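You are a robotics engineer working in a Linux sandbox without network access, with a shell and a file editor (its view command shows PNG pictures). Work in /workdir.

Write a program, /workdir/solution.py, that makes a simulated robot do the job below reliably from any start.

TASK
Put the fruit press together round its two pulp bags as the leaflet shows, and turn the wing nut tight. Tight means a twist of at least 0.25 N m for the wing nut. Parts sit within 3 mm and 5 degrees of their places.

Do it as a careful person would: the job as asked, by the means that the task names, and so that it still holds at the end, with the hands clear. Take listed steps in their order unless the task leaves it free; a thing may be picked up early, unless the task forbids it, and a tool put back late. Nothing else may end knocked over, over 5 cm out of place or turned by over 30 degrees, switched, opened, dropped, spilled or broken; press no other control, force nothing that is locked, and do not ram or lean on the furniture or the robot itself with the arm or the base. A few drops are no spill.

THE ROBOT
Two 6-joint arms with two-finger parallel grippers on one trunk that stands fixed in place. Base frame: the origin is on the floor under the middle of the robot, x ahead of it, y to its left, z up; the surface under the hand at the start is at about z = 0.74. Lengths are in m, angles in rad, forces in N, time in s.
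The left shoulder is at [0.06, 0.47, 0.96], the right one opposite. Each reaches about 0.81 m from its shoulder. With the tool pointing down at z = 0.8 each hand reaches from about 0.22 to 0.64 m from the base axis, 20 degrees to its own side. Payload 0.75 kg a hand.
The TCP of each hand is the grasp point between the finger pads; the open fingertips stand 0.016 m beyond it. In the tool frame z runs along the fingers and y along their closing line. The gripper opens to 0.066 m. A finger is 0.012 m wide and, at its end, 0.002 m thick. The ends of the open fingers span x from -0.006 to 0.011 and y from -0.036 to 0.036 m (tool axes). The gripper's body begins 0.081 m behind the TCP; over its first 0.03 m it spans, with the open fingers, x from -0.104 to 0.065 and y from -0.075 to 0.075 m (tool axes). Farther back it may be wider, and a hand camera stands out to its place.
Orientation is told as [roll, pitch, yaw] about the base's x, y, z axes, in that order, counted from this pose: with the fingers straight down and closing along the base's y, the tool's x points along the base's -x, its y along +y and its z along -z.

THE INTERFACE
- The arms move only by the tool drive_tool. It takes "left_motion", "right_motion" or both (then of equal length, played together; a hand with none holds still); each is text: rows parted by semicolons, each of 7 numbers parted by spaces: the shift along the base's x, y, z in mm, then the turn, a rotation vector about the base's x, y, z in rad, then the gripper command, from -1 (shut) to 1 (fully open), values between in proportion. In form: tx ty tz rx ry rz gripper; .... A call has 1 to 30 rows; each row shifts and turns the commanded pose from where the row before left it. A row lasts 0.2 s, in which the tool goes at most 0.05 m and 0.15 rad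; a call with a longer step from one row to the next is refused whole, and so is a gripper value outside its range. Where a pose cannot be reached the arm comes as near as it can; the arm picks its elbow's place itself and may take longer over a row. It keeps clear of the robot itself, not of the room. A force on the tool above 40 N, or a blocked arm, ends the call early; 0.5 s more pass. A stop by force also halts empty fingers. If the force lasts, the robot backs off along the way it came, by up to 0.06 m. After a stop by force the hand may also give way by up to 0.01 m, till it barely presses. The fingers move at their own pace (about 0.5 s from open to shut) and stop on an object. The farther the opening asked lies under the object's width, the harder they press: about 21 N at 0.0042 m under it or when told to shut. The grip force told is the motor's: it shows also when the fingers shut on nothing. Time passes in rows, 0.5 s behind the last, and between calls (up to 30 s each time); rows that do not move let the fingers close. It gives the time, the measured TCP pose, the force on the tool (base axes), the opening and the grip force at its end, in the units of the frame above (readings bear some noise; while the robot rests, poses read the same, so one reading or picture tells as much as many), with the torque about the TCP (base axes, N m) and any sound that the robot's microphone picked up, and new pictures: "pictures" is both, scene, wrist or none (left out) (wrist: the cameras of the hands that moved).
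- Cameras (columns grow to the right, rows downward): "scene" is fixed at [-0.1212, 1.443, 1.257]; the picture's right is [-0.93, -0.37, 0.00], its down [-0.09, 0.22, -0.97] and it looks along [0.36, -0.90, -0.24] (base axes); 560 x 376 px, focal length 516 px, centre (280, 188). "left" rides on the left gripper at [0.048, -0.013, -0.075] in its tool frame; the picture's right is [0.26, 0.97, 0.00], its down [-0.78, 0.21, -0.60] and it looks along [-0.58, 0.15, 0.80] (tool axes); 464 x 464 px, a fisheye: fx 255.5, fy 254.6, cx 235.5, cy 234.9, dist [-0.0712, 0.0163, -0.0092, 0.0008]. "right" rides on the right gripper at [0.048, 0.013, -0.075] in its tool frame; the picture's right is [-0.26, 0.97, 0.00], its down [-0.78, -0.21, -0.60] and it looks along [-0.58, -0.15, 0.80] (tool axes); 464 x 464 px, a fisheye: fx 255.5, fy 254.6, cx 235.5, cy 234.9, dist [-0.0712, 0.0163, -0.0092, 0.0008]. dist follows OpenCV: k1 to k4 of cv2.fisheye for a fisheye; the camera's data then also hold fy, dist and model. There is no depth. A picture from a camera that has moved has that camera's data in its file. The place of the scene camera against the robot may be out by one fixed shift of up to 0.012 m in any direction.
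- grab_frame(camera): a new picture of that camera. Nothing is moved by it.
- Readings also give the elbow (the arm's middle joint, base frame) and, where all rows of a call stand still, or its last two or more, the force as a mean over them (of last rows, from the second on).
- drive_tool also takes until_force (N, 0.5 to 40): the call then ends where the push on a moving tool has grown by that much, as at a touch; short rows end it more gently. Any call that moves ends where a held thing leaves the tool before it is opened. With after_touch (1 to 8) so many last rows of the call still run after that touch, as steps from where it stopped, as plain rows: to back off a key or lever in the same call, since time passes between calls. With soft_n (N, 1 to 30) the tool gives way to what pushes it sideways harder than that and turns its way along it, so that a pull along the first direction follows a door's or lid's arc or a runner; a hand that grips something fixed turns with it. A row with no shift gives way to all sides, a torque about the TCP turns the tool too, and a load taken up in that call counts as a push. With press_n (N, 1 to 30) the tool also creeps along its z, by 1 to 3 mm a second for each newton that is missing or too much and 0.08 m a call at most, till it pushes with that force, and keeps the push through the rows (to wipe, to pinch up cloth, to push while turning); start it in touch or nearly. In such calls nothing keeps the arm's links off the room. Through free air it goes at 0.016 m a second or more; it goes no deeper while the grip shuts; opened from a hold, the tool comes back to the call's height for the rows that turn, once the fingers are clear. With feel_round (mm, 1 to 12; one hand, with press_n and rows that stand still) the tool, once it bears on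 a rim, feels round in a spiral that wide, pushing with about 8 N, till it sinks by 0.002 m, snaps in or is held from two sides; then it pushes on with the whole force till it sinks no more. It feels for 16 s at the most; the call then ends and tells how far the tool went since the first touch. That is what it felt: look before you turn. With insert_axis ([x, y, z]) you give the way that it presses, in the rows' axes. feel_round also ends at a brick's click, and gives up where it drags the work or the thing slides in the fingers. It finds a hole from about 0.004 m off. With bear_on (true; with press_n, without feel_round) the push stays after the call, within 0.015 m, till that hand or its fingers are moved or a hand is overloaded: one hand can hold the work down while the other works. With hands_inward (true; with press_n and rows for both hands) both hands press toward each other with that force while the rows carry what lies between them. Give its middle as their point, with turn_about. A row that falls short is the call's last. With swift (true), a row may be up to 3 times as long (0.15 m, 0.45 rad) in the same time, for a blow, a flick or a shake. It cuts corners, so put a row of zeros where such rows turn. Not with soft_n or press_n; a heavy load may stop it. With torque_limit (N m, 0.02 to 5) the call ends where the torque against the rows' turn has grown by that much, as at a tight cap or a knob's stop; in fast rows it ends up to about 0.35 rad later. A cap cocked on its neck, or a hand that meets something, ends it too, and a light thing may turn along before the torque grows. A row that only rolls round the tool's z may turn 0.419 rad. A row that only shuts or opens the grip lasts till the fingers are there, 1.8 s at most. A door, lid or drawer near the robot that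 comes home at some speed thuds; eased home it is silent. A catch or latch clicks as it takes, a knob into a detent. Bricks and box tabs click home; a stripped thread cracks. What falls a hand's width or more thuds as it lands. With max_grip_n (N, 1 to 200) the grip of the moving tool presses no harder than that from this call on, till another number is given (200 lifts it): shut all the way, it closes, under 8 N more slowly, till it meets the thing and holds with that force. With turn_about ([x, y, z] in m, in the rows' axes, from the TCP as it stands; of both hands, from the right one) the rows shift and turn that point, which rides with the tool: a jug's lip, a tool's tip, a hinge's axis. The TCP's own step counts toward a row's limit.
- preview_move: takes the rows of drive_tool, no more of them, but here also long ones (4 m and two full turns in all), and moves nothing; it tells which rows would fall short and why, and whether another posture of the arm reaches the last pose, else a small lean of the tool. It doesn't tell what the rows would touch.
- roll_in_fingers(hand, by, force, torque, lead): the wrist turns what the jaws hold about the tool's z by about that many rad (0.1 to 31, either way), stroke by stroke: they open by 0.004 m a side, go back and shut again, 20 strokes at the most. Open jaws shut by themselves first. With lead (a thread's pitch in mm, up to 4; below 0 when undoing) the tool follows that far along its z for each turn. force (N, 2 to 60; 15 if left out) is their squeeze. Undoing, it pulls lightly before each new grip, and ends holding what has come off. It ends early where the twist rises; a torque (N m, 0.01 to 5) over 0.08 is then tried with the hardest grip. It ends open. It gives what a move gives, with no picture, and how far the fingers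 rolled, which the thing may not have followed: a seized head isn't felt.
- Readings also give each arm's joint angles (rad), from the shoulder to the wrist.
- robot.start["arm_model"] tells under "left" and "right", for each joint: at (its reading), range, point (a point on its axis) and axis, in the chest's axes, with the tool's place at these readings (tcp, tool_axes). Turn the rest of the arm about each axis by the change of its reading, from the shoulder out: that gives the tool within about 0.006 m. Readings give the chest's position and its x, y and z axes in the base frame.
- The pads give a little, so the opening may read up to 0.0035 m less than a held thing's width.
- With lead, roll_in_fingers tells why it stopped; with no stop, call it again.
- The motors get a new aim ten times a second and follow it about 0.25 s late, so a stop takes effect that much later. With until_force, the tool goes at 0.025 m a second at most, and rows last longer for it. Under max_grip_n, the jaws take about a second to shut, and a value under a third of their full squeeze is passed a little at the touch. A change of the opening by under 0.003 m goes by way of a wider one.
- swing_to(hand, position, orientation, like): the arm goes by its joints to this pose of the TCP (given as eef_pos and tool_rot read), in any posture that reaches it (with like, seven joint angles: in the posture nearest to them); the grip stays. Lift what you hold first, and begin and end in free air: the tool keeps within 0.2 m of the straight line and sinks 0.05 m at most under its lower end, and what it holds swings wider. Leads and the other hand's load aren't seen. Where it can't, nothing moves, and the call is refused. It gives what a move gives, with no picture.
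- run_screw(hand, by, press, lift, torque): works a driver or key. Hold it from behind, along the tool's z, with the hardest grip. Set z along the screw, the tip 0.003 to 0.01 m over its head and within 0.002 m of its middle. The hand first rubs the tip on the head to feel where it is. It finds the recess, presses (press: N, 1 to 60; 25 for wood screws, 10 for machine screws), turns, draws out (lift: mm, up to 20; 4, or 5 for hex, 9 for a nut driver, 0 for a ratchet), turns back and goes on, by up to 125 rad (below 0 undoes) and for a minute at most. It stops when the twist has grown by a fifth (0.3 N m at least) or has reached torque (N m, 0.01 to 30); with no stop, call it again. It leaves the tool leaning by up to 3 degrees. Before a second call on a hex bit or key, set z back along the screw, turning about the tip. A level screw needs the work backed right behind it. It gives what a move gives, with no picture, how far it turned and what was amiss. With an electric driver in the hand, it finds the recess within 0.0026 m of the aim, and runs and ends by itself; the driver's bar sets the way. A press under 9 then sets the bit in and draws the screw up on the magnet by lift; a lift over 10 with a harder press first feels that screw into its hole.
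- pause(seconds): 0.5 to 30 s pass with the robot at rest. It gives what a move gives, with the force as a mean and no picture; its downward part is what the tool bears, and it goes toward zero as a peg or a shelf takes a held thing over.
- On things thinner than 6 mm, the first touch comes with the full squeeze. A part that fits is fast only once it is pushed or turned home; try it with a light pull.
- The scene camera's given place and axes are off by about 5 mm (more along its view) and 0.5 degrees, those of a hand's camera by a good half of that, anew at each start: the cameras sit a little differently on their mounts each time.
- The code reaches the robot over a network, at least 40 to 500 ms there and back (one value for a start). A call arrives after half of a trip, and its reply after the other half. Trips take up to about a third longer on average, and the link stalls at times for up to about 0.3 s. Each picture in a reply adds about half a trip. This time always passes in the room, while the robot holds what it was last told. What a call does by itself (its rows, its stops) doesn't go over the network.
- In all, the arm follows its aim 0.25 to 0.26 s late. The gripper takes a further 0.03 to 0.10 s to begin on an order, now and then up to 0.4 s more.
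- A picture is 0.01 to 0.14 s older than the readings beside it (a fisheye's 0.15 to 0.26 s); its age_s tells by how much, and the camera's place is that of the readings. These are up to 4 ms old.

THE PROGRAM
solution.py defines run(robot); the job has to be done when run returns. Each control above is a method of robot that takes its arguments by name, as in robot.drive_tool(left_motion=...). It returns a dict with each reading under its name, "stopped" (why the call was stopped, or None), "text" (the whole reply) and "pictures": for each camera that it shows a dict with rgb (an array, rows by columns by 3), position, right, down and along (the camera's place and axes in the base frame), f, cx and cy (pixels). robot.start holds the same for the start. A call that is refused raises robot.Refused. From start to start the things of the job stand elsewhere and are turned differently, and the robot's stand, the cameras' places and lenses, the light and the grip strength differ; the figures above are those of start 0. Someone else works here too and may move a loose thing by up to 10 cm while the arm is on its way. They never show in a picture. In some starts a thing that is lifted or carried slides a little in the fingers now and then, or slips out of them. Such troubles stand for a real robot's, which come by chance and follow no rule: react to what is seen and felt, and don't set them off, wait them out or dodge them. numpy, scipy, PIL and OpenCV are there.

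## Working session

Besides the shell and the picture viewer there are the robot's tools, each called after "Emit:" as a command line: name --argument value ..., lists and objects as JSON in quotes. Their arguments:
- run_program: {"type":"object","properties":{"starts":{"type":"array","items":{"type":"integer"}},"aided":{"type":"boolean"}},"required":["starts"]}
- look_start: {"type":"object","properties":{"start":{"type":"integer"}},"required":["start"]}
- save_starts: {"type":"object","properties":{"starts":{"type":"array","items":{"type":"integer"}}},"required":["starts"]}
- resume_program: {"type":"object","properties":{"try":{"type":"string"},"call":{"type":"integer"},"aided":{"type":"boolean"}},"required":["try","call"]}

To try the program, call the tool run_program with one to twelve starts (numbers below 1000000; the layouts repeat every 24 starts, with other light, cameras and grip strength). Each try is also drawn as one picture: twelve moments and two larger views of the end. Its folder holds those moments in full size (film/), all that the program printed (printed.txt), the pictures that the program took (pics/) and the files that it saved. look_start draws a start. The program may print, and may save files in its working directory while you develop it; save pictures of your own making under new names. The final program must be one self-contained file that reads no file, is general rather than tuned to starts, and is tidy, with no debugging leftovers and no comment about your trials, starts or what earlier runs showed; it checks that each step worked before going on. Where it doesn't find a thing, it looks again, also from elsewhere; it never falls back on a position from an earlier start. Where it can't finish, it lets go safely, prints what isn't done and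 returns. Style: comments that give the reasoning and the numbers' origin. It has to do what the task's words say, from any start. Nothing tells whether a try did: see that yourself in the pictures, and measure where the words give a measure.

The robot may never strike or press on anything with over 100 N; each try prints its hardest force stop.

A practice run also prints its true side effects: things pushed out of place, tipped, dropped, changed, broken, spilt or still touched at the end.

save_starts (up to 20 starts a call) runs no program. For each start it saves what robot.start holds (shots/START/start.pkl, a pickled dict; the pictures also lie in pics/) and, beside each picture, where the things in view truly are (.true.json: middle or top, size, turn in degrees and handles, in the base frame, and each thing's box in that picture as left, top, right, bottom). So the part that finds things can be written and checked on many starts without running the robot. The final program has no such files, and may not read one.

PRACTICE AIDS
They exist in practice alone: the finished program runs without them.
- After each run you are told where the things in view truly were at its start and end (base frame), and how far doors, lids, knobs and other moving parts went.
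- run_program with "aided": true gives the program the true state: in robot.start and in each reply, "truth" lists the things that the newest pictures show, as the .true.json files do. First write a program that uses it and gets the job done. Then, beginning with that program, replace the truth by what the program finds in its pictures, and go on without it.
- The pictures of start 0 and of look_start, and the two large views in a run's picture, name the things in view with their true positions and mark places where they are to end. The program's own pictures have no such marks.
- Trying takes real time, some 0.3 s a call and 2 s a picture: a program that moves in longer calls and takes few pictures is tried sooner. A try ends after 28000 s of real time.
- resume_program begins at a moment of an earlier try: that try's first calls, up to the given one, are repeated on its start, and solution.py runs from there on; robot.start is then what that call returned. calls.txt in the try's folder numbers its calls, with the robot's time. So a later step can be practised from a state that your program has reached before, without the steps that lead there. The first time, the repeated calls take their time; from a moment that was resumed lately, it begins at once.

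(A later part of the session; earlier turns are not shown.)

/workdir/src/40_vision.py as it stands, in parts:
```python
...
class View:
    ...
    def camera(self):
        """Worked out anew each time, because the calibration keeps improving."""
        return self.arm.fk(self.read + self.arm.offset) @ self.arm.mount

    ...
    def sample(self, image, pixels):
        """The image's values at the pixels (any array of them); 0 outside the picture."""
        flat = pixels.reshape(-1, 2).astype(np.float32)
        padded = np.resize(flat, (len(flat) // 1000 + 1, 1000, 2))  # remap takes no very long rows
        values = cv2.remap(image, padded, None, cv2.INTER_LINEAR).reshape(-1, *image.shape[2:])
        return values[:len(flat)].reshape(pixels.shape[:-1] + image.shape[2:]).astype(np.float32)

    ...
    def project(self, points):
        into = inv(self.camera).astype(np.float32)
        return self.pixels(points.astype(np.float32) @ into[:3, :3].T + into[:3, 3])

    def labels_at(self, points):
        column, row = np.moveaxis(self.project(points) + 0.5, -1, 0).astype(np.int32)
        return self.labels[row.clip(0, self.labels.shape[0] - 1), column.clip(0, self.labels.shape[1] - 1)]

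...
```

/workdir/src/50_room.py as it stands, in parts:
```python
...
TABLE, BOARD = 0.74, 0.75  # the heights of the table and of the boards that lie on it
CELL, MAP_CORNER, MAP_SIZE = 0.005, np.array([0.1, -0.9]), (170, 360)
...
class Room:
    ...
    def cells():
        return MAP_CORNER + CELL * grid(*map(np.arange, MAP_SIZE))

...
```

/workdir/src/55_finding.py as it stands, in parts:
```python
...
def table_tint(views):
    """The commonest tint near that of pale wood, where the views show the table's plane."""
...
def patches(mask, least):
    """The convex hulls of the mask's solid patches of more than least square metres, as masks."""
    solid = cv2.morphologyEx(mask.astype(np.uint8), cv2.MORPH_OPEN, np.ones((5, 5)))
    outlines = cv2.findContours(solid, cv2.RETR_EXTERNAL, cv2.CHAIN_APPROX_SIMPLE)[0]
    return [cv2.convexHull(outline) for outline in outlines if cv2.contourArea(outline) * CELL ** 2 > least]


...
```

```bash
cd /workdir && cat src/40_vision.py
```

```text
# ---------------------------------------------------------------- pictures
class View:
    """A picture from a hand's fisheye, with the readings that it was taken at."""

    def __init__(self, arm, picture):
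        self.arm, self.read, self.opening = arm, arm.read, arm.opening
        self.image = cv2.GaussianBlur(np.ascontiguousarray(picture["rgb"]), (0, 0), 0.6)
        self.focal = np.float32([picture["f"], picture["fy"]])
        self.centre = np.float32([picture["cx"], picture["cy"]])
        self.bend = np.float32([*picture["dist"][::-1], 1])
        self.open = self.open_pixels()

    @property
    def camera(self):
        """Worked out anew each time, because the calibration keeps improving."""
        return self.arm.fk(self.read + self.arm.offset) @ self.arm.mount

    def pixels(self, points):
        """Where points, given in the camera's axes, show in the picture."""
        radius = np.hypot(points[..., 0], points[..., 1]) + 1e-12
        angle = np.minimum(np.arctan2(radius, points[..., 2]), 1.5)
        scale = angle * np.polyval(self.bend, angle * angle) / radius
        return points[..., :2] * scale[..., None] * self.focal + self.centre

    def sample(self, image, pixels):
        """The image's values at the pixels (any array of them); 0 outside the picture."""
        flat = pixels.reshape(-1, 2).astype(np.float32)
        padded = np.resize(flat, (len(flat) // 1000 + 1, 1000, 2))  # remap takes no very long rows
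        values = cv2.remap(image, padded, None, cv2.INTER_LINEAR).reshape(-1, *image.shape[2:])
        return values[:len(flat)].reshape(pixels.shape[:-1] + image.shape[2:]).astype(np.float32)

    def shows(self, pixels):
        return self.sample(self.open, pixels) > 254

    def labels(self):
        labels = materials(tints(self.image) - self.arm.table_tint)
        labels[self.image.max(2) > 250] = GLARE
        labels[self.open == 0] = UNSEEN
        return labels

    def project(self, points):
        into = inv(self.camera).astype(np.float32)
        return self.pixels(points.astype(np.float32) @ into[:3, :3].T + into[:3, 3])

    def labels_at(self, points):
        column, row = np.moveaxis(self.project(points) + 0.5, -1, 0).astype(np.int32)
        return self.labels[row.clip(0, self.labels.shape[0] - 1), column.clip(0, self.labels.shape[1] - 1)]

    def open_pixels(self):
        """255 where the picture shows the room, and not the fingers, the rail or the lens's rim."""
        mask = np.zeros(self.image.shape[:2], np.uint8)
        cv2.circle(mask, tuple(self.centre.astype(int).tolist()), int(1.02 * self.focal[0]), 255, -1)
        mask[:3], mask[-50:], mask[:, :3], mask[:, -3:] = 0, 0, 0, 0
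        z = np.linspace(FINGER[0, 0], FINGER[-1, 0], 25)
        back, front, inner, outer = finger_cut(z)
        for side in (1, -1):
            cuts = np.stack([np.stack([x, side * (self.opening / 2 + y), z], -1)
                             for x in np.linspace(back, front, 4) for y in (inner, outer)], 1)
            pixels = self.pixels(apply(inv(self.arm.mount), cuts)).astype(np.int32)
            for piece in np.concatenate([pixels[1:], pixels[:-1]], 1):
                cv2.fillConvexPoly(mask, cv2.convexHull(piece), 0)
        return cv2.erode(mask, np.ones((5, 5)))

    def steps(self, pixels, normals, polarity, span):
        """The changes of colour met along each normal within span pixels: where, and how strong."""
        along = np.arange(-span - 1, span + 1.1, 0.5)
        line = pixels[:, None] + along[:, None] * normals[:, None]
        aside = (normals[:, ::-1] * [1, -1])[:, None]
        colours = self.sample(self.image, np.stack([line - aside, line, line + aside])).mean(0)
        change = colours[:, 2:] - colours[:, :-2]
        slope = norm(change, axis=2) * (change.sum(2) * polarity[:, None] >= 0)
        before, peak, after = slope[:, :-2], slope[:, 1:-1], slope[:, 2:]
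        where = along[2:-2] + 0.5 * np.clip(0.5 * (before - after) / (before - 2 * peak + after - 1e-6), -0.5, 0.5)
        contrast = peak / (colours[:, 2:-2].mean(2) + 30)
        return where, np.minimum(contrast, 0.4) * ((peak > before) & (peak >= after))


class Sight:
    """A view with its camera's pose, and the solids that may hide a part, in the part's outer frame."""

    def __init__(self, view, camera, screens):
        self.view, self.eye, self.into, self.screens = view, camera[:3, 3], inv(camera), screens

    def pixels(self, points):
        return self.view.pixels(points @ self.into[:3, :3].T + self.into[:3, 3])

    def visible(self, shape, T):
        """Those edge points of the shape at T that the picture shows, in the shape's axes."""
        eye = apply(inv(T), self.eye)
        edges = shape.outline(eye)
        edges = edges[self.view.shows(self.pixels(apply(T, edges[:, 0])))]
        edges = edges[~shape.solids.hide(eye, edges[:, 0])]
        return edges[~self.screens.hide(self.eye, apply(T, edges[:, 0]), skin=-0.0005)]

    def measure(self, edges, T, span):
        """For each edge point: how it moves across its edge as T is nudged, and the steps found there."""
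        points, along, brighter = (edges @ T[:3, :3].T).swapaxes(0, 1)
        pixels = self.pixels(points + T[:3, 3])
        slopes = (self.pixels(points + T[:3, 3] + 1e-5 * np.eye(3)[:, None]) - pixels) / 1e-5
        normals = unit(np.einsum("ni,ink->nk", along, slopes))[:, ::-1] * [1, -1]
        across = np.einsum("ink,nk->ni", slopes, normals)
        polarity = np.sign((across * brighter).sum(1))
        return np.hstack([across, np.cross(points, across)]), *self.view.steps(pixels, normals, polarity, span)


class Fit:
    """The pose near a guess at which a shape's edges lie on those in the pictures.

    Each edge point is drawn to all steps of colour near it, the more the stronger and nearer they
    are, and 'near' narrows from round to round. score is the share of points that end on a step."""

    def __init__(self, shape, guess, doubt, sights, widths=(5, 3.5, 2.5, 1.5, 1, 0.8), start=None):
        T, prior = guess if start is None else start, np.linalg.inv(doubt)
        for turn, width in enumerate(widths):
            if turn % 2 == 0:
                shown = [sight.visible(shape, T) for sight in sights]
            self.count = sum(map(len, shown))
            self.T, self.information, self.score = T, np.zeros((6, 6)), 0.0
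            if self.count < 12:
                return
            found = [sight.measure(edges, T, max(3, int(2.5 * width))) for sight, edges in zip(sights, shown)]
            J, where, strength = (np.concatenate(part) for part in zip(*found))
            x, drift = np.zeros(6), gap(T, guess)
            for _ in range(6):
                off = where - (J @ x)[:, None]
                pull = strength ** 2 * np.exp(-0.5 * (off / width) ** 2)
                total = pull.sum(1)
                weight = total / (total + 0.003) / width ** 2
                self.information = J.T @ (J * weight[:, None])
                slope = J.T @ (weight * (pull * off).sum(1) / (total + 1e-12)) - prior @ (drift + x)
                x += np.linalg.solve(self.information + prior, slope)
            T = nudged(T, x)
        hits = np.minimum((strength * (np.abs(where - (J @ x)[:, None]) < 1)).max(1) / 0.08, 1)
        self.T, self.score = T, hits.mean()
        self.scores = [part.mean() if len(part) >= 12 else np.nan
                       for part in np.split(hits, np.cumsum([len(edges) for edges in shown[:-1]], dtype=int))]
        self.doubt = np.linalg.inv(self.information / 4 + prior)  # neighbouring points err alike


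def find_mount(arm, picture):
    """Measures where the fisheye sits on the hand, by where the open fingers show in its picture."""
    view, doubt = View(arm, picture), spread([0.004] * 3, [0.006] * 3)
    view.open[:] = 255
    fit = Fit(FINGERS, np.eye(4), doubt, [Sight(view, arm.mount, Solids())], widths=(14, 10, 7, 5, 3, 2, 1, 0.8))
    arm.mount_doubt = doubt
    if fit.score > 0.7:
        arm.mount = inv(fit.T) @ arm.mount
        arm.mount_doubt = carried(fit.doubt + spread([0.0003] * 3, [0] * 3), inv(arm.mount), np.zeros(3))


class Calibration:
    """Finds where the hands and their cameras truly are, from sightings of the pan.

    What the motors read differs from the truth by an offset at each joint, and each camera sits a
    little off its told place. The unknowns are these 12 numbers for each arm and the pan's pose."""

    # One sighting's own error: the encoders' steps, and edges that shading shifts a little.
    NOISE = spread([0.0004] * 3, 0.0025, 0.0025, 0.002)

    def __init__(self, arms, pan):
        self.arms, self.pan, self.x = arms, pan, np.zeros(24)
        self.first_mounts = [arm.mount for arm in arms]
        joints = spread(0.025, 0.005, 0.005, 0.05, 0.05, 0.05)
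        self.doubt = block_diag(joints, arms[0].mount_doubt, joints, arms[1].mount_doubt,
                                spread(0.05, 0.05, 0.002, 0.002, 0.002, 0.3))
        self.pan_may_have_moved(0, 0)

    def pan_may_have_moved(self, shift, turn):
        """What is known so far becomes the prior for the sightings to come."""
        self.doubt[24:, 24:] += spread(shift, shift, 0, 0, 0, turn)
        self.prior, self.sightings = (self.x.copy(), self.pan, np.linalg.inv(self.doubt)), []

    def slopes(self, arm, read, point):
        """How the pan, as this arm sees it, moves against the pan itself with each unknown."""
        tool, centres, axes = arm.links(read + arm.offset)
        camera = tool @ arm.mount
        centres, axes = np.vstack([centres, [camera[:3, 3]] * 3]), np.vstack([axes, camera[:3, :3].T])
        turns = np.hstack([np.cross(axes, point - centres), axes])
        J = np.zeros((30, 6))
        first = 12 * self.arms.index(arm)
        J[first:first + 12] = np.vstack([turns[:6], np.hstack([axes[6:], np.zeros((3, 3))]), turns[6:]])
        J[24:] = -np.eye(6)
        return J.T

    def expected_doubt(self, view):
        J = self.slopes(view.arm, view.read, self.pan[:3, 3])
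        return J @ self.doubt @ J.T + self.NOISE

    def add(self, view, fit):
        information = fit.information / 4
        weight = information @ np.linalg.inv(np.eye(6) + self.NOISE @ information)
        self.sightings.append((view.arm, view.read, inv(view.camera) @ fit.T, weight))
        x0, pan0, prior = self.prior
        for _ in range(3):
            H, slope = prior.copy(), prior @ np.r_[self.x - x0, gap(self.pan, pan0)]
            for arm, read, seen, weight in self.sightings:
                T = arm.fk(read + arm.offset) @ arm.mount @ seen
                J, miss = self.slopes(arm, read, T[:3, 3]), gap(T, self.pan)
                if seen is not self.sightings[-1][2]:  # an old sighting that disagrees counts for less
                    weight = weight / (1 + miss @ weight @ miss / 40)
                H += J.T @ weight @ J
                slope += J.T @ weight @ miss
            step = -np.linalg.solve(H, slope)
            self.x, self.pan, self.doubt = self.x + step[:24], nudged(self.pan, step[24:]), np.linalg.inv(H)
            for arm, mount, x in zip(self.arms, self.first_mounts, self.x.reshape(2, 12)):
                arm.plan = arm.plan + x[:6] - arm.offset
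                arm.offset, arm.mount = x[:6], mount @ pose(x[6:9], rot(x[9:]))
```

```bash
cd /workdir && cat src/50_room.py src/55_finding.py
```

```text
# ---------------------------------------------------------------- the room, and ways through it
TABLE, BOARD = 0.74, 0.75  # the heights of the table and of the boards that lie on it
CELL, MAP_CORNER, MAP_SIZE = 0.005, np.array([0.1, -0.9]), (170, 360)


class Thing:
    def __init__(self, shape, T):
        self.shape, self.T = shape, T
        self.seat = None  # its pose in the pan's axes, once it is in the press

    @property
    def middle(self):
        return apply(self.T, self.shape.middle)


class Room:
    """What is known to stand where, and what the arms can do among it."""

    def __init__(self, arms):
        self.arms, self.things = arms, []
        # Until the table has been looked over, anything up to a leaflet's height may stand on it.
        self.height = np.full(MAP_SIZE, 0.96)
        self.table, self.board = np.ones(MAP_SIZE, bool), np.zeros(MAP_SIZE, bool)
        self.fixtures = block((-0.2, -0.65, 0), (0.18, 0.65, 0.835))  # the robot's own bench
        for arm in arms:
            self.fixtures += tube(0, 0.09, 0, 1.0).at(pose(arm.shoulder * [1, 1, 0]))

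    @staticmethod
    def cells():
        return MAP_CORNER + CELL * grid(*map(np.arange, MAP_SIZE))

    @staticmethod
    def lookup(chart, points):
        index = np.clip(np.rint((points[..., :2] - MAP_CORNER) / CELL).astype(int), 0, np.array(MAP_SIZE) - 1)
        return chart[index[..., 0], index[..., 1]]

    def distance(self, points, without=(), ground=True):
        """From each point to the nearest obstacle. The ground counts as 2 mm lower than it is,
        since it does no harm if the fingertips brush it."""
        flat = points.reshape(-1, 3)
        gaps = self.fixtures.distance(flat)
        if ground:
            gaps = np.minimum(gaps, flat[:, 2] - self.lookup(self.height, flat) + 0.002)
        for thing in self.things:
            if thing not in without:
                near = norm(flat - thing.middle, axis=1) < thing.shape.reach + 0.08
                if near.any():
                    gaps[near] = np.minimum(gaps[near], thing.shape.bulk.distance(apply(inv(thing.T), flat[near])))
        return gaps.reshape(points.shape[:-1])

    def clearance(self, arm, q, opening, without=(), load=None):
        """The room that is left round the arm, and its load, in each of the postures q."""
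        balls, radii = arm_balls(arm, q, opening)
        if load:
            thing, held = load
            balls = np.concatenate([balls, apply(arm.fk(q) @ held, thing.shape.skin)], -2)
            radii, without = np.r_[radii, np.zeros(len(thing.shape.skin))], (*without, thing)
        gaps = (self.distance(balls, without) - radii).min(-1)
        other = self.arms[1 - self.arms.index(arm)]
        others = arm_balls(other, other.q, other.opening)[0][-10:]
        return np.minimum(gaps, norm(balls[..., -1:0:-7, None, :] - others, axis=-1).min((-1, -2)) - 0.17)

    def route(self, arm, goal):
        """Postures that lead to the goal, each straight in the joints. Both ends lie above what is
        near them, so ways round an obstacle are sought among postures raised from the ends."""
        ends = np.array([arm.plan, goal])
        opening = max(arm.opening, arm.grip)
        # The tool trails its command and cuts corners, so it needs more room away from the ends.
        room = np.minimum(self.clearance(arm, ends, opening, load=arm.load) - 0.001, 0.008)
        tips = arm.fk(ends)[:, :3, 3]

        @functools.cache
        def free(i, j):
            q = np.linspace(nodes[i], nodes[j], 3 + int(norm((nodes[i] - nodes[j]) * SWEEP) / 0.012))
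            away = norm(arm.fk(q)[:, None, :3, 3] - tips, axis=-1)
            needed = np.minimum((room + 0.12 * away).min(1), 0.025)
            return all((self.clearance(arm, q[part], opening, load=arm.load) >= needed[part]).all()
                       for part in (slice(2, None, 5), slice(None)))

        raised = np.array([[0, -up, up * fold, 0, up * (1 - fold) * level, 0] for up, fold, level in
                           grid((0.08, 0.2, 0.4, 0.7), (0, 0.4, 0.8, 1.2), (0, 1))])
        nodes = np.vstack([ends, ends[0] + raised, ends[1] + raised])
        usable = np.flatnonzero(arm.slack(nodes) > 0)
        first, second = usable[(usable > 1) & (usable < 2 + len(raised))], usable[usable >= 2 + len(raised)]
        ways = [(0, 1)] + [(0, k, 1) for k in (*first, *second)] + [(0, i, j, 1) for i in first for j in second]
        length = norm((nodes[:, None] - nodes) * SWEEP, axis=-1)
        for way in sorted(ways, key=lambda way: length[way[:-1], way[1:]].sum() + 0.02 * len(way)):
            legs = list(zip(way, way[1:]))
            if all(free(*leg) for leg in (legs[0], legs[-1], legs[len(legs) // 2])):
                return nodes[list(way[1:])]
        raise Trouble("no free way for the %s arm" % arm.side)

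    def holds(self, arm, thing, T, rise, without=()):
        """What it costs to hold the thing at T, coming down on it from rise above, with each of its
        grips (columns) in each of its like attitudes (rows). Infinite where that cannot be done."""
        shape = thing.shape
        frames, _, openings, costs = map(np.array, zip(*shape.grips))
        tools = T @ shape.alike[:, None] @ frames
        q = arm.ik(tools)
        slack = np.minimum(arm.slack(q), arm.slack(arm.ik(shifted(tools, rise * UP))))
        reached = (slack > 0.03) & (tools[..., 2, 2] < -0.25)
        room = np.zeros(slack.shape)
        if reached.any():
            room[reached] = self.clearance(arm, q[reached], np.broadcast_to(openings, slack.shape)[reached],
                                           (thing, *without))
        cost = costs + 3 * np.maximum(0, 0.3 - slack) + 150 * np.maximum(0, 0.006 - room)
        return np.where(room > 0.0015, cost, np.inf)


SWEEP = np.array([0.6, 0.6, 0.45, 0.2, 0.3, 0.13])  # how far (m) each joint moves the hand, a radian


# ---------------------------------------------------------------- finding things
WORK_AREA = np.array([[0.17, -0.72], [0.85, 0.72]])  # what the hands reach, in front of the robot's bench
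ATTITUDES = np.array([np.eye(3)] * 5 + [rx(np.pi), rx(np.pi / 2), rx(-np.pi / 2), ry(np.pi / 2), ry(-np.pi / 2)])


def table_tint(views):
    """The commonest tint near that of pale wood, where the views show the table's plane."""
    points = np.c_[RANDOM.uniform(*WORK_AREA, (5000, 2)), np.full(5000, TABLE)]
    pixels = [view.project(points) for view in views]
    colours = np.vstack([view.sample(view.image, at[view.shows(at)]) for view, at in zip(views, pixels)])
    seen, tint = tints(colours[colours.max(1) < 248]), np.array([0.15, 0.25, 5.4])
    for width in (0.1, 0.06, 0.04, 0.03, 0.03):
        tint = np.average(seen, 0, np.exp(-0.5 * (((seen - tint) / [width, width, 0.12]) ** 2).sum(1)) + 1e-9)
    return np.float32(tint)


def agreement(material, points, views):
    """How well the views agree that the points, along the last axis but one, are of the material:
    from 1 down to -1. Bare ground speaks against it; another part may merely stand in front."""
    worth = np.full(WHITE + 1, -0.3)
    worth[[UNSEEN, PINE, WALNUT, GLARE, material]] = 0, -1, -1, 0 if material in (WHITE, BRASS) else -0.5, 1
    votes = seen = 0
    for view in views:
        labels = view.labels_at(points)
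        votes, seen = votes + worth[labels].mean(-1), seen + (labels != UNSEEN).mean(-1)
    return votes / (seen + 0.03 * len(views) + 0.02)


def best_views(point, views, count=6):
    """The nearest views that show the point."""
    showing = [view for view in views if view.labels_at(point) != UNSEEN]
    return sorted(showing, key=lambda view: norm(view.camera[:3, 3] - point))[:count]


def sights_of(room, point, views, without=()):
    """The views, each with the things that may stand between it and something at the point."""
    sights = []
    for view in views:
        camera, screens = view.camera, Solids()
        line = np.linspace(camera[:3, 3], point, 12)
        for thing in room.things:
            if thing not in without and norm(line - thing.middle, axis=1).min() < thing.shape.reach + 0.08:
                screens += thing.shape.solids.at(thing.T)
        sights.append(Sight(view, camera, screens))
    return sights


def evolve(shape, T, views, shift, turn):
    """Breeds poses from the guesses T, in ever smaller steps, toward the one at which the part
    lies best within its colour. shift and turn are the first steps along and about x, y and z."""
    middle = pose(shape.middle)
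    T, body, skin = T @ middle, shape.body - shape.middle, shape.skin - shape.middle
    for scale in (1, 0.75, 0.55, 0.4, 0.28, 0.2, 0.14, 0):
        sunk = np.maximum(0, TABLE - 0.004 - apply(T, skin)[..., 2].min(1))
        T = T[np.argsort(20 * sunk - agreement(shape.material, apply(T, body), views))[:25]]
        steps = RANDOM.normal(0, scale, (300, 6)) * np.r_[shift, turn] * RANDOM.random((300, 1)) ** 0.5
        T = np.vstack([T, nudged(T[np.arange(300) % len(T)], steps)])
    return T[0] @ inv(middle)


def judged(shape, fit, views):
    """Gives the fit a quality, which is high only if both edges and colour agree."""
    fit.colour = agreement(shape.material, apply(fit.T, shape.body), views)
    fit.quality = fit.score * max(fit.colour, 0)
    return fit


def search(room, shape, views, area, count=1, without=()):
    """Up to count parts of this shape in the area (two corners), in any attitude, apart from the
    known things. Spots that many views show in the right colour are where the guesses start."""
    low, high = np.r_[area[0], TABLE], np.r_[area[1], BOARD + 2 * shape.reach]
    spots = RANDOM.uniform(low, high, (int(np.prod(high - low) / (0.2 * shape.reach) ** 3 + 5000), 3))
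    spots = spots[room.lookup(room.table, spots)]
    worth = agreement(shape.material, spots[:, None], views)
    spots, worth = spots[worth > 0.2], worth[worth > 0.2]
    spots = spots[np.argsort(-worth)]
    spots = spots[room.distance(spots, without, ground=False) > 0.008]
    fits = []
    for _ in range(2 * count + 4):
        if not len(spots) or sum(fit.quality > SURE for fit in fits) >= count:
            break
        near = spots[norm(spots - spots[0], axis=1) < min(shape.reach, 0.03)][:40]
        seen = best_views(spots[0], views)
        R = rz(RANDOM.uniform(0, 2 * np.pi, 1200)) @ RANDOM.choice(ATTITUDES, 1200)
        at = RANDOM.choice(near, 1200) - np.einsum("nij,nj->ni", R, RANDOM.choice(shape.body, 1200))
        at[:900, 2] = (TABLE + BOARD) / 2 - (R[:900, 2] @ shape.skin.T).min(1)  # most things rest on the ground
        T = evolve(shape, pose(at, R), seen, [0.012] * 3, [0.35] * 3)
        doubt = carried(spread([0.004] * 3, [0.15] * 3), pose(apply(T, shape.middle)), T[:3, 3])
        fit = Fit(shape, T, doubt, sights_of(room, spots[0], seen, without), widths=(3, 2.5, 2, 1.5, 1, 0.8))
        judged(shape, fit, seen)
        rivals = [other for other in fits if shape.bulk.distance(apply(inv(other.T) @ fit.T, shape.body)).min() < 0.003]
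        if fit.quality > max([LIKELY] + [other.quality for other in rivals]):
            fits = [other for other in fits if other not in rivals] + [fit]
        spent = norm(spots - spots[0], axis=1) < 0.012
        spots = spots[~spent & (shape.bulk.distance(apply(inv(fit.T), spots)) > (0.012 if fit in fits else 0.004))]
    return sorted(fits, key=lambda fit: -fit.quality)[:count]


LIKELY, SURE = 0.25, 0.5


def patches(mask, least):
    """The convex hulls of the mask's solid patches of more than least square metres, as masks."""
    solid = cv2.morphologyEx(mask.astype(np.uint8), cv2.MORPH_OPEN, np.ones((5, 5)))
    outlines = cv2.findContours(solid, cv2.RETR_EXTERNAL, cv2.CHAIN_APPROX_SIMPLE)[0]
    return [cv2.convexHull(outline) for outline in outlines if cv2.contourArea(outline) * CELL ** 2 > least]


def filled(outlines):
    return cv2.fillPoly(np.zeros(MAP_SIZE, np.uint8), outlines, 1) > 0 if outlines else np.zeros(MAP_SIZE, bool)


def chart_ground(room, views):
    """Maps the table, the boards on it, and what else stands high on it: the leaflet."""
    cells = room.cells()
    pale, dark, seen = np.zeros((3, len(cells)))
    for view in views:
        points = np.c_[cells, np.full(len(cells), (TABLE + BOARD) / 2)]
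        labels = view.labels_at(points)
        weight = (labels != UNSEEN) * norm(points - view.camera[:3, 3], axis=1) ** -4
        # The floor beyond the table has much the same tint, but it is darker.
        lit = np.log(view.sample(view.image[..., 0], view.project(points)) + 6) > view.arm.table_tint[2] - 0.7
        pale += weight * ((labels == PINE) & lit | (labels == GLARE))
        dark += weight * (labels == WALNUT)
        seen += weight
    boards = [np.int32(cv2.boxPoints(cv2.minAreaRect(outline)).round())
              for outline in patches(((dark > 0.5 * seen) & (seen > 0)).reshape(MAP_SIZE), 0.02)]
    room.board = filled(boards)
    room.table = filled(patches((pale > 0.7 * seen).reshape(MAP_SIZE) | room.board, 0.1))
    room.height = np.where(ndimage.binary_dilation(room.board), BOARD, TABLE)
    points = RANDOM.uniform((*WORK_AREA[0], 0.79), (*WORK_AREA[1], 1.0), (60000, 3))
    points = points[room.lookup(room.table, points)]
    room.paper = points[agreement(WHITE, points[:, None], views) > 0.5]
```

```bash
cd /workdir && cat dev/lib.py dev/x2.py dev/lab.py dev/fake.py dev/rec.py dev/t.py; ls runs; ls runs/012_start127 runs/012_start127/pics | head -50
```

```text
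import glob,pickle,sys,time,json,os
for _f in sorted(glob.glob('/workdir/src/*.py')): exec(compile(open(_f).read(),_f,'exec'))
np.set_printoptions(suppress=True,linewidth=190,precision=4)
def readlog(d):
    f=open(f'/workdir/runs/{d}/log.pkl','rb'); L=[]
    while True:
        try: L.append(pickle.load(f))
        except Exception: return L
class Dummy:
    def __init__(s,start): s.start=start
def sheet(ims,out='/workdir/v/a.png',W=1800):
    rows=[[]]
    for i in ims:
        if sum(j.shape[1] for j in rows[-1])+i.shape[1]>W and rows[-1]: rows.append([])
        rows[-1].append(i)
    R=[np.hstack([cv2.copyMakeBorder(np.ascontiguousarray(i),0,max(j.shape[0] for j in r)-i.shape[0],0,2,0) for i in r]) for r in rows]
    w=max(r.shape[1] for r in R); cv2.imwrite(out,np.vstack([cv2.copyMakeBorder(r,0,2,0,w-r.shape[1],0) for r in R])[:,:,::-1])
def overlay(view,items,S=2,gam=0.7,crop=True,cam=None):
    """items: (shape,T) in world"""
    im=cv2.resize((255*(view.image/255.)**gam).astype(np.uint8),None,fx=S,fy=S,interpolation=cv2.INTER_CUBIC); U=[np.zeros((0,2))]
    for sh,T in items:
        s=Sight(view,view.camera if cam is None else cam,Solids()); u=(s.pixels(apply(T,s.visible(sh,T)[:,0]))+.5)*S-.5; U.append(u)
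        for p in u: cv2.circle(im,(int(p[0]*16),int(p[1]*16)),14,(0,255,255),-1,cv2.LINE_AA,4)
    U=np.vstack(U)
    if crop and len(U):
        U=np.clip(U,0,464*S); lo=np.maximum(U.min(0)-25,0).astype(int); hi=(U.max(0)+25).astype(int); im=im[lo[1]:hi[1],lo[0]:hi[0]]
    return np.ascontiguousarray(im[::-1,::-1])
def tune(fn,par,groups,widths=(3,2,2,1.5,1.5,1,1,.8,.8),pd=.003,verbose=True):
    """groups: [[sights,T,doubt]]; fits shape parameters (dict) and poses together"""
    keys=list(par); p0=np.array([par[k] for k in keys],float); p=p0.copy(); n=len(keys); T0=[g[1] for g in groups]
    for width in widths:
        shapes=[fn(**dict(zip(keys,p+1e-5*e))) for e in np.vstack([np.zeros(n),np.eye(n)])]; data=[]
        for sights,T,doubt in groups:
            F=[]
            for s in sights:
                eye=apply(inv(T),s.eye); O=[sh.outline(eye) for sh in shapes]; e=O[0]; W=apply(T,e[:,0])
                ok=s.view.shows(s.pixels(W))&~shapes[0].solids.hide(eye,e[:,0])&~s.screens.hide(s.eye,W,skin=-.0005)
                if ok.sum()<5: continue
                J,wh,st=s.measure(e[ok],T,max(3,int(2.5*width)))
                Jp=np.stack([(((o[ok,0]-e[ok,0])/1e-5@T[:3,:3].T)*J[:,:3]).sum(1) for o in O[1:]],1)
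                F.append((J,Jp,wh,st))
            data.append([np.concatenate(x) for x in zip(*F)] if F else None)
        dp=np.zeros(n); X=np.zeros((len(groups),6))
        for it in range(5):
            H=np.eye(n)/pd**2; g=-(p+dp-p0)/pd**2; keep=[]
            for i,(d,(sg,T,doubt)) in enumerate(zip(data,groups)):
                if d is None: keep.append(None); continue
                J,Jp,wh,st=d; off=wh-(J@X[i]+Jp@dp)[:,None]; pull=st**2*np.exp(-.5*(off/width)**2); tot=pull.sum(1); w=tot/(tot+.003)/width**2; r=(pull*off).sum(1)/(tot+1e-12)
                P=np.linalg.inv(doubt); A=J.T@(J*w[:,None])+P; B=J.T@(Jp*w[:,None]); a=J.T@(w*r)-P@(gap(T,T0[i])+X[i]); Ai=np.linalg.inv(A)
                H+=Jp.T@(Jp*w[:,None])-B.T@Ai@B; g+=Jp.T@(w*r)-B.T@Ai@a; keep.append((Ai,B,a))
            st_=np.linalg.solve(H,g); dp+=st_
            for i,k in enumerate(keep):
                if k: X[i]+=k[0]@(k[2]-k[1]@st_)
        p+=dp
        for i,g_ in enumerate(groups): g_[1]=nudged(g_[1],X[i])
    if verbose: print(' '.join('%s=%.4f(%.1f)'%(k,v,s*1e3) for k,v,s in zip(keys,p,np.sqrt(np.diag(np.linalg.inv(H))))))
    return dict(zip(keys,p))
def load(d):
    """arms, views (with .call, .truth) of a logged run"""
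    L=readlog(d); st=L[0][2]; arms=[Arm(Dummy(st),h) for h in('left','right')]; V=[]
    for a in arms: find_mount(a,st['pictures'][a.side])
    for i,(n,kw,r) in enumerate(L[1:],1):
        if n=='grab_frame':
            if kw['camera']=='scene': continue
            a=arms[kw['camera']=='right']; v=View(a,r['pictures'][a.side]); v.call=i; v.truth=r.get('truth'); V.append(v)
        elif 'left_eef_pos' in r:
            for a in arms: a.take(r)
    return arms,V
SH={s.name:s for s in (SCREEN,BAG,STAVE,HOOP,PLATE,WASHER,NUT)}; SH['press pan']=PAN
def true_pose(t):
    """(shape, level pose) from a truth entry; the tilt's direction is not told"""
    s=SH[t['name']]; yaw=(t['yaw']+{PAN:-90,BAG:90,STAVE:90,HOOP:-90}.get(s,0))*DEG
    c={PAN:(.0155,0,.1),BAG:(.0275,0,.04),STAVE:(0,0,.055),HOOP:(0,0,.0205),SCREEN:(0,0,.011),PLATE:(0,0,.025),WASHER:(0,0,.003),NUT:(0,0,.018)}[s]
    return s,pose(np.array(t['centre'])-rz(yaw)@c,rz(yaw))
def truth_of(k):
    T={}
    for f in ('scene','left','right'):
        for t in json.load(open(f'/workdir/shots/{k%24}/pics/000_{f}.true.json'))['things']:
            if t['name'] in SH: T[(t['name'],*t['centre'])]=t
    return list(T.values())
def labelled(k,LAB={}):
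    if not LAB: LAB.update(pickle.load(open('/workdir/dev/lab.pkl','rb')))
    arms,V=load(f'012_start{k}')
    for a,(o,m) in zip(arms,LAB[k]['cal']): a.offset,a.mount=o,m
    S=dict(SH,pan=PAN)
    return arms,V,[Thing(S[n],T) for n,T,e,t in LAB[k]['things']]
PAL=np.array([(0,0,0),(60,60,60),(255,255,255),(240,220,170),(120,80,40),(255,150,0),(0,160,0),(255,0,0),(255,100,255),(255,255,0),(120,200,255)],np.uint8)
SWEET=np.array([0,-math.sin(.3),math.cos(.3)])
def run(robot):
    robot=Rec(robot); arms=[Arm(robot,h) for h in('left','right')]; room=Room(arms); views=[]
    for a in arms: find_mount(a,robot.start['pictures'][a.side]); a.sync()
    def park(a): go(a,a.ik(pose(a.shoulder+.3*heading(a.sign*60*DEG)+.14*UP,leaning(a.sign*60*DEG,0))))
    def go(a,q): a.move(room.route(a,q),pace=.8,rest=2)
    def look(a): v=View(a,robot.grab_frame(camera=a.side)['pictures'][a.side]); views.append(v); return v
    for a in arms: park(a)
    for a in arms:
        for b,r,lean,roll in ((25,.28,0,0),(-5,.28,0,20),(-35,.30,0,-20),(-62,.36,0,-30),(-45,.52,10,-30),(-22,.5,12,0),(0,.5,12,25),(22,.5,10,-20)):
            b*=a.sign*DEG; q=a.ik(pose(a.shoulder+r*heading(b)+.07*UP,leaning(b,lean*DEG,-a.sign*roll*DEG)))
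            go(a,q); look(a)
        park(a)
    P=np.c_[room.cells(),np.full(len(room.cells()),.79)]; n=np.zeros(len(P)); s=n.copy()
    for v in views:
        u=v.pixels(apply(inv(v.camera),P)); ok=v.shows(u); c=v.sample(v.image,u); n+=ok; s+=ok*(c[:,0]>2.2*c[:,1]+5)
    p=P[ndimage.gaussian_filter((s/(n+1)).reshape(MAP_SIZE),10).argmax()]; print(p)
    cal=Calibration(arms,pose(p-.05*UP))
    for a in arms:
        b0=math.atan2(*(p-a.shoulder)[1::-1]); g=grid(b0+np.radians([-70,-35,0,35,70]),np.radians([0,15,30,45,60]),np.radians([-90,-45,0,45,90]),(.27,.32,.37,.42))
        C=pose(R=leaning(*g.T[:3]))@pose(R=a.mount[:3,:3]); C[:,:3,3]=p-g[:,3:]*(C[:,:3,:3]@SWEET); q=a.ik(C@inv(a.mount))
        ok=a.slack(q)>.12; ok[ok]=room.clearance(a,q[ok],.066)>.02; q=q[ok]; d=g[ok,3]
        Js=[cal.slopes(a,x,cal.pan[:3,3]) for x in q]; Ns=[cal.NOISE*(x/.25)**3 for x in d]; chosen=[]
        for k in range(5):
            S=[J@cal.doubt@J.T+N for J,N in zip(Js,Ns)]; i=np.argmax([np.linalg.slogdet(x)[1]-np.linalg.slogdet(N)[1] for x,N in zip(S,Ns)])
            K=cal.doubt@Js[i].T@np.linalg.inv(S[i]); cal.doubt=cal.doubt-K@Js[i]@cal.doubt; chosen.append(q[i])
        while chosen:
            i=np.argmin(norm((np.array(chosen)-a.q)*SWEEP,axis=1)); go(a,chosen.pop(i)); look(a)
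        park(a)
exec(open('/workdir/dev/lib.py').read())
def redness(v):
    c=v.image.astype(np.float32); return cv2.GaussianBlur((c[...,0]>2.0*c[...,1]+5).astype(np.float32),(0,0),3)
rng=np.random.default_rng(0); out={}
for k in range(120,132):
    arms,V=load(f'012_start{k}'); tr=truth_of(k); P=[true_pose(t)[1] for t in tr if t['name']=='press pan'][0]
    cal=Calibration(arms,nudged(P,np.array([.015,-.01,0,0,0,0]))); sc=[]
    for v in V[16:]+V[:16]:
        s=Sight(v,v.camera,Solids()); D=cal.expected_doubt(v); T=cal.pan
        if len(s.visible(PAN,T))<350 or norm(s.eye-T[:3,3])>.5: continue
        if D[0,0]+D[1,1]>.004**2:
            H=nudged(T,rng.multivariate_normal(np.zeros(6),D,3000)); u=s.pixels(apply(H,PAN.edges[:384:6,0])); ok=v.shows(u)
            T=H[((v.sample(redness(v),u)*ok).sum(1)/(ok.sum(1)+3)).argmax()]
        f=max((Fit(PAN,cal.pan,D,[s],start=T@pose(R=rz(a))) for a in ((0,.26,-.26) if D[5,5]>.03**2 else (0,))),key=lambda f:f.score); sc.append(f.score)
        if f.score>.6: cal.add(v,f)
    print(k,np.round(sc,2),(gap(cal.pan,P)*1e3).round(1))
    things=[]
    for t in tr:
        sh,T=true_pose(t)
        if sh is PAN: things.append(Thing(sh,cal.pan)); continue
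        things.append(Thing(sh,T)); things[-1].t=t
    for th in things[1:]:
        scr=sum((o.shape.solids.at(o.T) for o in things if o is not th and norm(o.middle-th.middle)<.25),Solids())
        S=[Sight(v,v.camera,scr) for v in V if norm(v.camera[:3,3]-th.middle)<.48]; S=[s for s in S if len(s.visible(th.shape,th.T))>30]
        M=pose(th.shape.middle); tl=th.t['tilt']*DEG
        if not S: th.fit=None; print('   unseen',th.t); continue
        f=max((Fit(th.shape,th.T@M@pose(R=rot(tl*heading(a)))@inv(M),spread([.003]*3,[.1]*3),S,widths=(3,2,1.5,1,.8,.8)) for a in (np.arange(8)*np.pi/4 if tl>.02 else (0,))),key=lambda f:f.score)
        th.err=f.T@M[:,3]-th.T@M[:,3]; th.T=f.T; th.fit=(f.score,len(S))
    print('   ',' '.join('%s %.2f/%d'%(th.shape.name[-4:],*th.fit) for th in things[1:] if th.fit))
    out[k]=dict(cal=[(a.offset,a.mount) for a in arms],things=[(th.shape.name,th.T,getattr(th,'err',None),getattr(th,'t',None)) for th in things])
pickle.dump(out,open('/workdir/dev/lab.pkl','wb'))
for n in SH:
    E=np.array([e[:3] for o in out.values() for nn,T,e,t in o['things'] if nn==n and e is not None and t['tilt']<2])
    if len(E): print(n,(E.mean(0)*1e3).round(1),(E.std(0)*1e3).round(1))
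"""a kinematic stand-in robot, for catching coding errors"""
class Fake:
    class Refused(Exception): pass
    def __init__(s,k):
        s.start=pickle.load(open(f'/workdir/shots/{k}/start.pkl','rb')); s.st=dict(s.start); s.t=0
        s.T={h:pose(s.start[h+'_eef_pos'],Rotation.from_euler('xyz',s.start[h+'_tool_rot']).as_matrix()@DOWN) for h in('left','right')}
    def rep(s):
        r=dict(s.st,stopped=None,text='',pictures={})
        for h,T in s.T.items(): r[h+'_eef_pos']=T[:3,3]; r[h+'_tool_rot']=Rotation.from_matrix(T[:3,:3]@DOWN).as_euler('xyz')
        return r
    def swing_to(s,hand,position,orientation,like): s.T[hand]=pose(position,Rotation.from_euler('xyz',orientation).as_matrix()@DOWN); return s.rep()
    def grab_frame(s,camera): return dict(pictures={camera:s.start['pictures'][camera]})
    def drive_tool(s,**kw):
        for h in s.T:
            for row in filter(None,kw.get(h+'_motion','').split(';')):
                x=np.array(row.split(),float); s.T[h]=nudged(s.T[h],x[:6]/[1e3,1e3,1e3,1,1,1]); s.t+=.2
        s.t+=.6; return s.rep()
import pickle, time
class Rec:
    def __init__(s,robot):
        s.r=robot; s.start=robot.start; s.Refused=robot.Refused; s.f=open('log.pkl','wb'); s.n=0; pickle.dump(('start',{},robot.start),s.f)
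    def __getattr__(s,name):
        def call(**kw):
            r=getattr(s.r,name)(**kw); s.n+=1; pickle.dump((name,kw,r),s.f); s.f.flush(); return r
        return call
exec(open('/workdir/dev/lib.py').read())
print([len(s.body) for s in SH.values()])
ims=[]
for k in range(120,132):
    arms,V,things=labelled(k); room=Room(arms); t=time.time()
    for a in arms: a.table_tint=table_tint([v for v in V if v.arm is a])
    chart_ground(room,V); print(k,time.time()-t,len(room.paper))
    P=np.c_[room.cells(),np.full(len(room.cells()),.745)]; C=np.zeros((len(P),3)); W=np.zeros(len(P))+1e-9
    for v in V: u=v.project(P); w=v.shows(u)*norm(P-v.camera[:3,3],axis=1)**-10; C+=w[:,None]*v.sample(v.image,u); W+=w
    im=cv2.resize((C/W[:,None]).reshape(*MAP_SIZE,3).astype(np.uint8),None,fx=2,fy=2)
    for m,c in((room.table,(0,255,0)),(room.board,(0,0,255))): cv2.drawContours(im,[2*o for o in cv2.findContours(m.astype(np.uint8),0,1)[0]],-1,c,1)
    for p in room.paper: cv2.circle(im,tuple((2*(p[:2]-MAP_CORNER)/CELL).astype(int)[::-1].tolist()),1,(255,0,0),-1)
    ims.append(im[::-1,::-1][:,30:-30])
sheet(ims,W=2000)
002_start1
004_start1
005_start2
006_start11
006_start2
006_start7
007_start2
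007_start26
007_start50
007_start74
007_start98
008_start2
008_start7
009_start2
010_start2
011_start2
012_start120
012_start121
012_start122
012_start123
012_start124
012_start125
012_start126
012_start127
012_start128
012_start129
012_start130
012_start131
runs/012_start127:
calls.txt
film
film.png
log.pkl
pics
printed.txt
solution.py

runs/012_start127/pics:
000_left.json
000_left.png
000_right.json
000_right.png
000_scene.json
000_scene.png
008_left.json
008_left.png
011_left.json
011_left.png
013_left.json
013_left.png
016_left.json
016_left.png
018_left.json
018_left.png
021_left.json
021_left.png
023_left.json
023_left.png
026_left.json
026_left.png
030_right.json
030_right.png
032_right.json
032_right.png
035_right.json
035_right.png
037_right.json
037_right.png
040_right.json
040_right.png
042_right.json
042_right.png
045_right.json
045_right.png
047_right.json
047_right.png
051_left.json
051_left.png
```

View /workdir/start0/pics/000_scene.png

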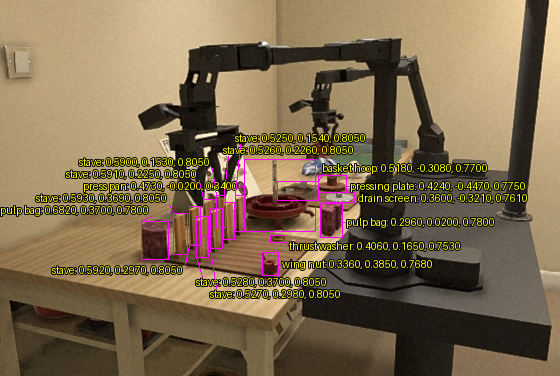

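```bash
cd /workdir && python dev/t.py
```

```text
[48, 48, 48, 48, 48, 48, 48, 48]
120 2.28204345703125 4411
121 1.8721036911010742 1625
122 1.889167308807373 6415
123 1.8491120338439941 4327
124 1.8324894905090332 3184
125 1.8951759338378906 4545
126 1.8949108123779297 3642
127 1.9086885452270508 5036
128 1.9990065097808838 3721
129 1.9260222911834717 2873
130 1.9816582202911377 2613
131 2.121612787246704 4108
```

View /workdir/v/a.png

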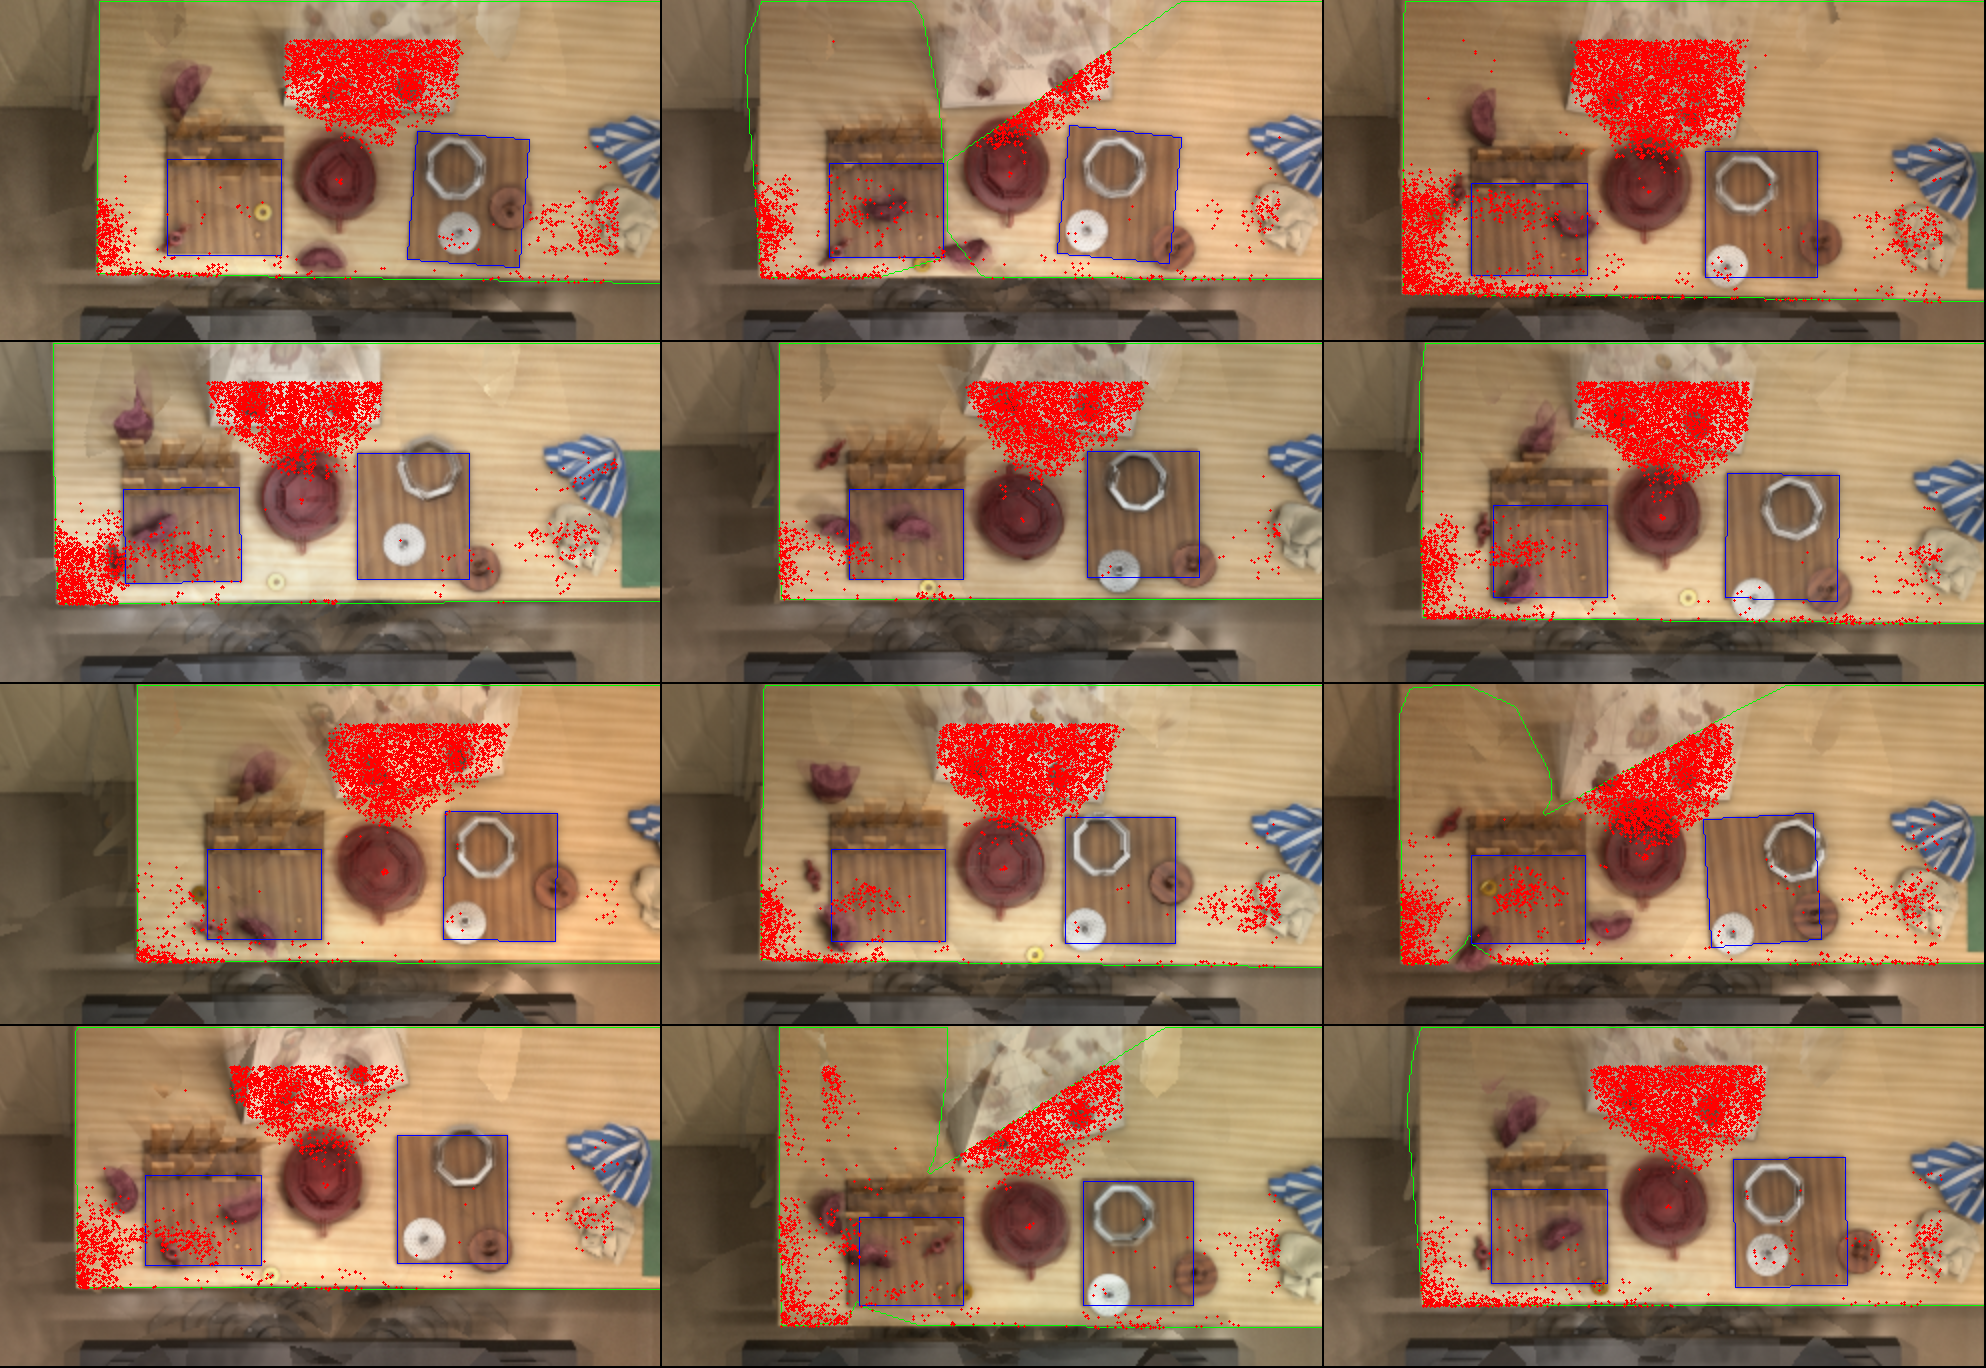

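```bash
cd /workdir && python - <<'E'
s=open('src/55_finding.py').read()
i=s.index('def patches(')
s=s[:i]+'''def patches(mask, least):
    """The outlines of the mask's solid patches of more than least square metres."""
    solid = cv2.morphologyEx(mask.astype(np.uint8), cv2.MORPH_OPEN, np.ones((5, 5)))
    outlines = cv2.findContours(solid, cv2.RETR_EXTERNAL, cv2.CHAIN_APPROX_SIMPLE)[0]
    return [outline for outline in outlines if cv2.contourArea(outline) * CELL ** 2 > least]


def filled(outlines):
    """The mask of the outlines' convex hulls."""
    mask = np.zeros(MAP_SIZE, np.uint8)
    for outline in outlines:
        cv2.fillConvexPoly(mask, cv2.convexHull(np.int32(np.round(outline))), 1)
    return mask > 0


def chart_ground(room, views):
    """Maps the table, the boards on it and the leaflet's stand. Near views count the most."""
    points = np.c_[room.cells(), np.full(np.prod(MAP_SIZE), (TABLE + BOARD) / 2)]
    votes = np.zeros((WHITE + 1, len(points)))
    for view in views:
        labels = view.labels_at(points)
        # The floor beyond the table has much the same tint as table and paper, but it is darker.
        dim = np.log(view.sample(view.image[..., 0], view.project(points)) + 6) < view.arm.table_tint[2] - 0.7
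        labels[dim & np.isin(labels, (PINE, WHITE))] = UNKNOWN
        votes[labels, np.arange(len(points))] += norm(points - view.camera[:3, 3], axis=1) ** -4
    share = (votes / (votes[UNKNOWN:].sum(0) + 1e-9)).reshape(-1, *MAP_SIZE)
    ground = share[[PINE, WALNUT, OAK]].sum(0)
    boards = patches((share[WALNUT] + share[OAK] > 0.7 * ground) & (share[WALNUT] + share[OAK] > 0.3), 0.02)
    room.board = filled([cv2.boxPoints(cv2.minAreaRect(outline)) for outline in boards])
    pale = patches(share[PINE] + share[GLARE] > 0.7, 0.02)
    room.table = filled([np.vstack(pale + boards)]) if pale else room.table
    paper = filled(patches((share[WHITE] + share[GLARE] > 0.5) & (share[WHITE] > 0.2) & room.table, 0.03))
    room.height = np.where(ndimage.binary_dilation(room.board), BOARD, TABLE)
    room.height[ndimage.binary_dilation(paper, iterations=4)] = LEAFLET_TOP
'''
open('src/55_finding.py','w').write(s)
s=open('src/50_room.py').read()
s=s.replace("TABLE, BOARD = 0.74, 0.75  # the heights of the table and of the boards that lie on it","TABLE, BOARD, LEAFLET_TOP = 0.74, 0.75, 0.96  # the heights of the table, the boards on it, the leaflet")
s=s.replace("np.full(MAP_SIZE, 0.96)","np.full(MAP_SIZE, LEAFLET_TOP)")
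open('src/50_room.py','w').write(s)
s=open('dev/t.py').read()
s=s.replace(",len(room.paper))",")").replace("(room.board,(0,0,255)))","(room.board,(0,0,255)),(room.height>.9,(255,0,0)))")
s='\n'.join(l for l in s.split('\n') if 'room.paper' not in l)
open('dev/t.py','w').write(s)
E
python dev/t.py >/dev/null
```

```text
(no output)
```

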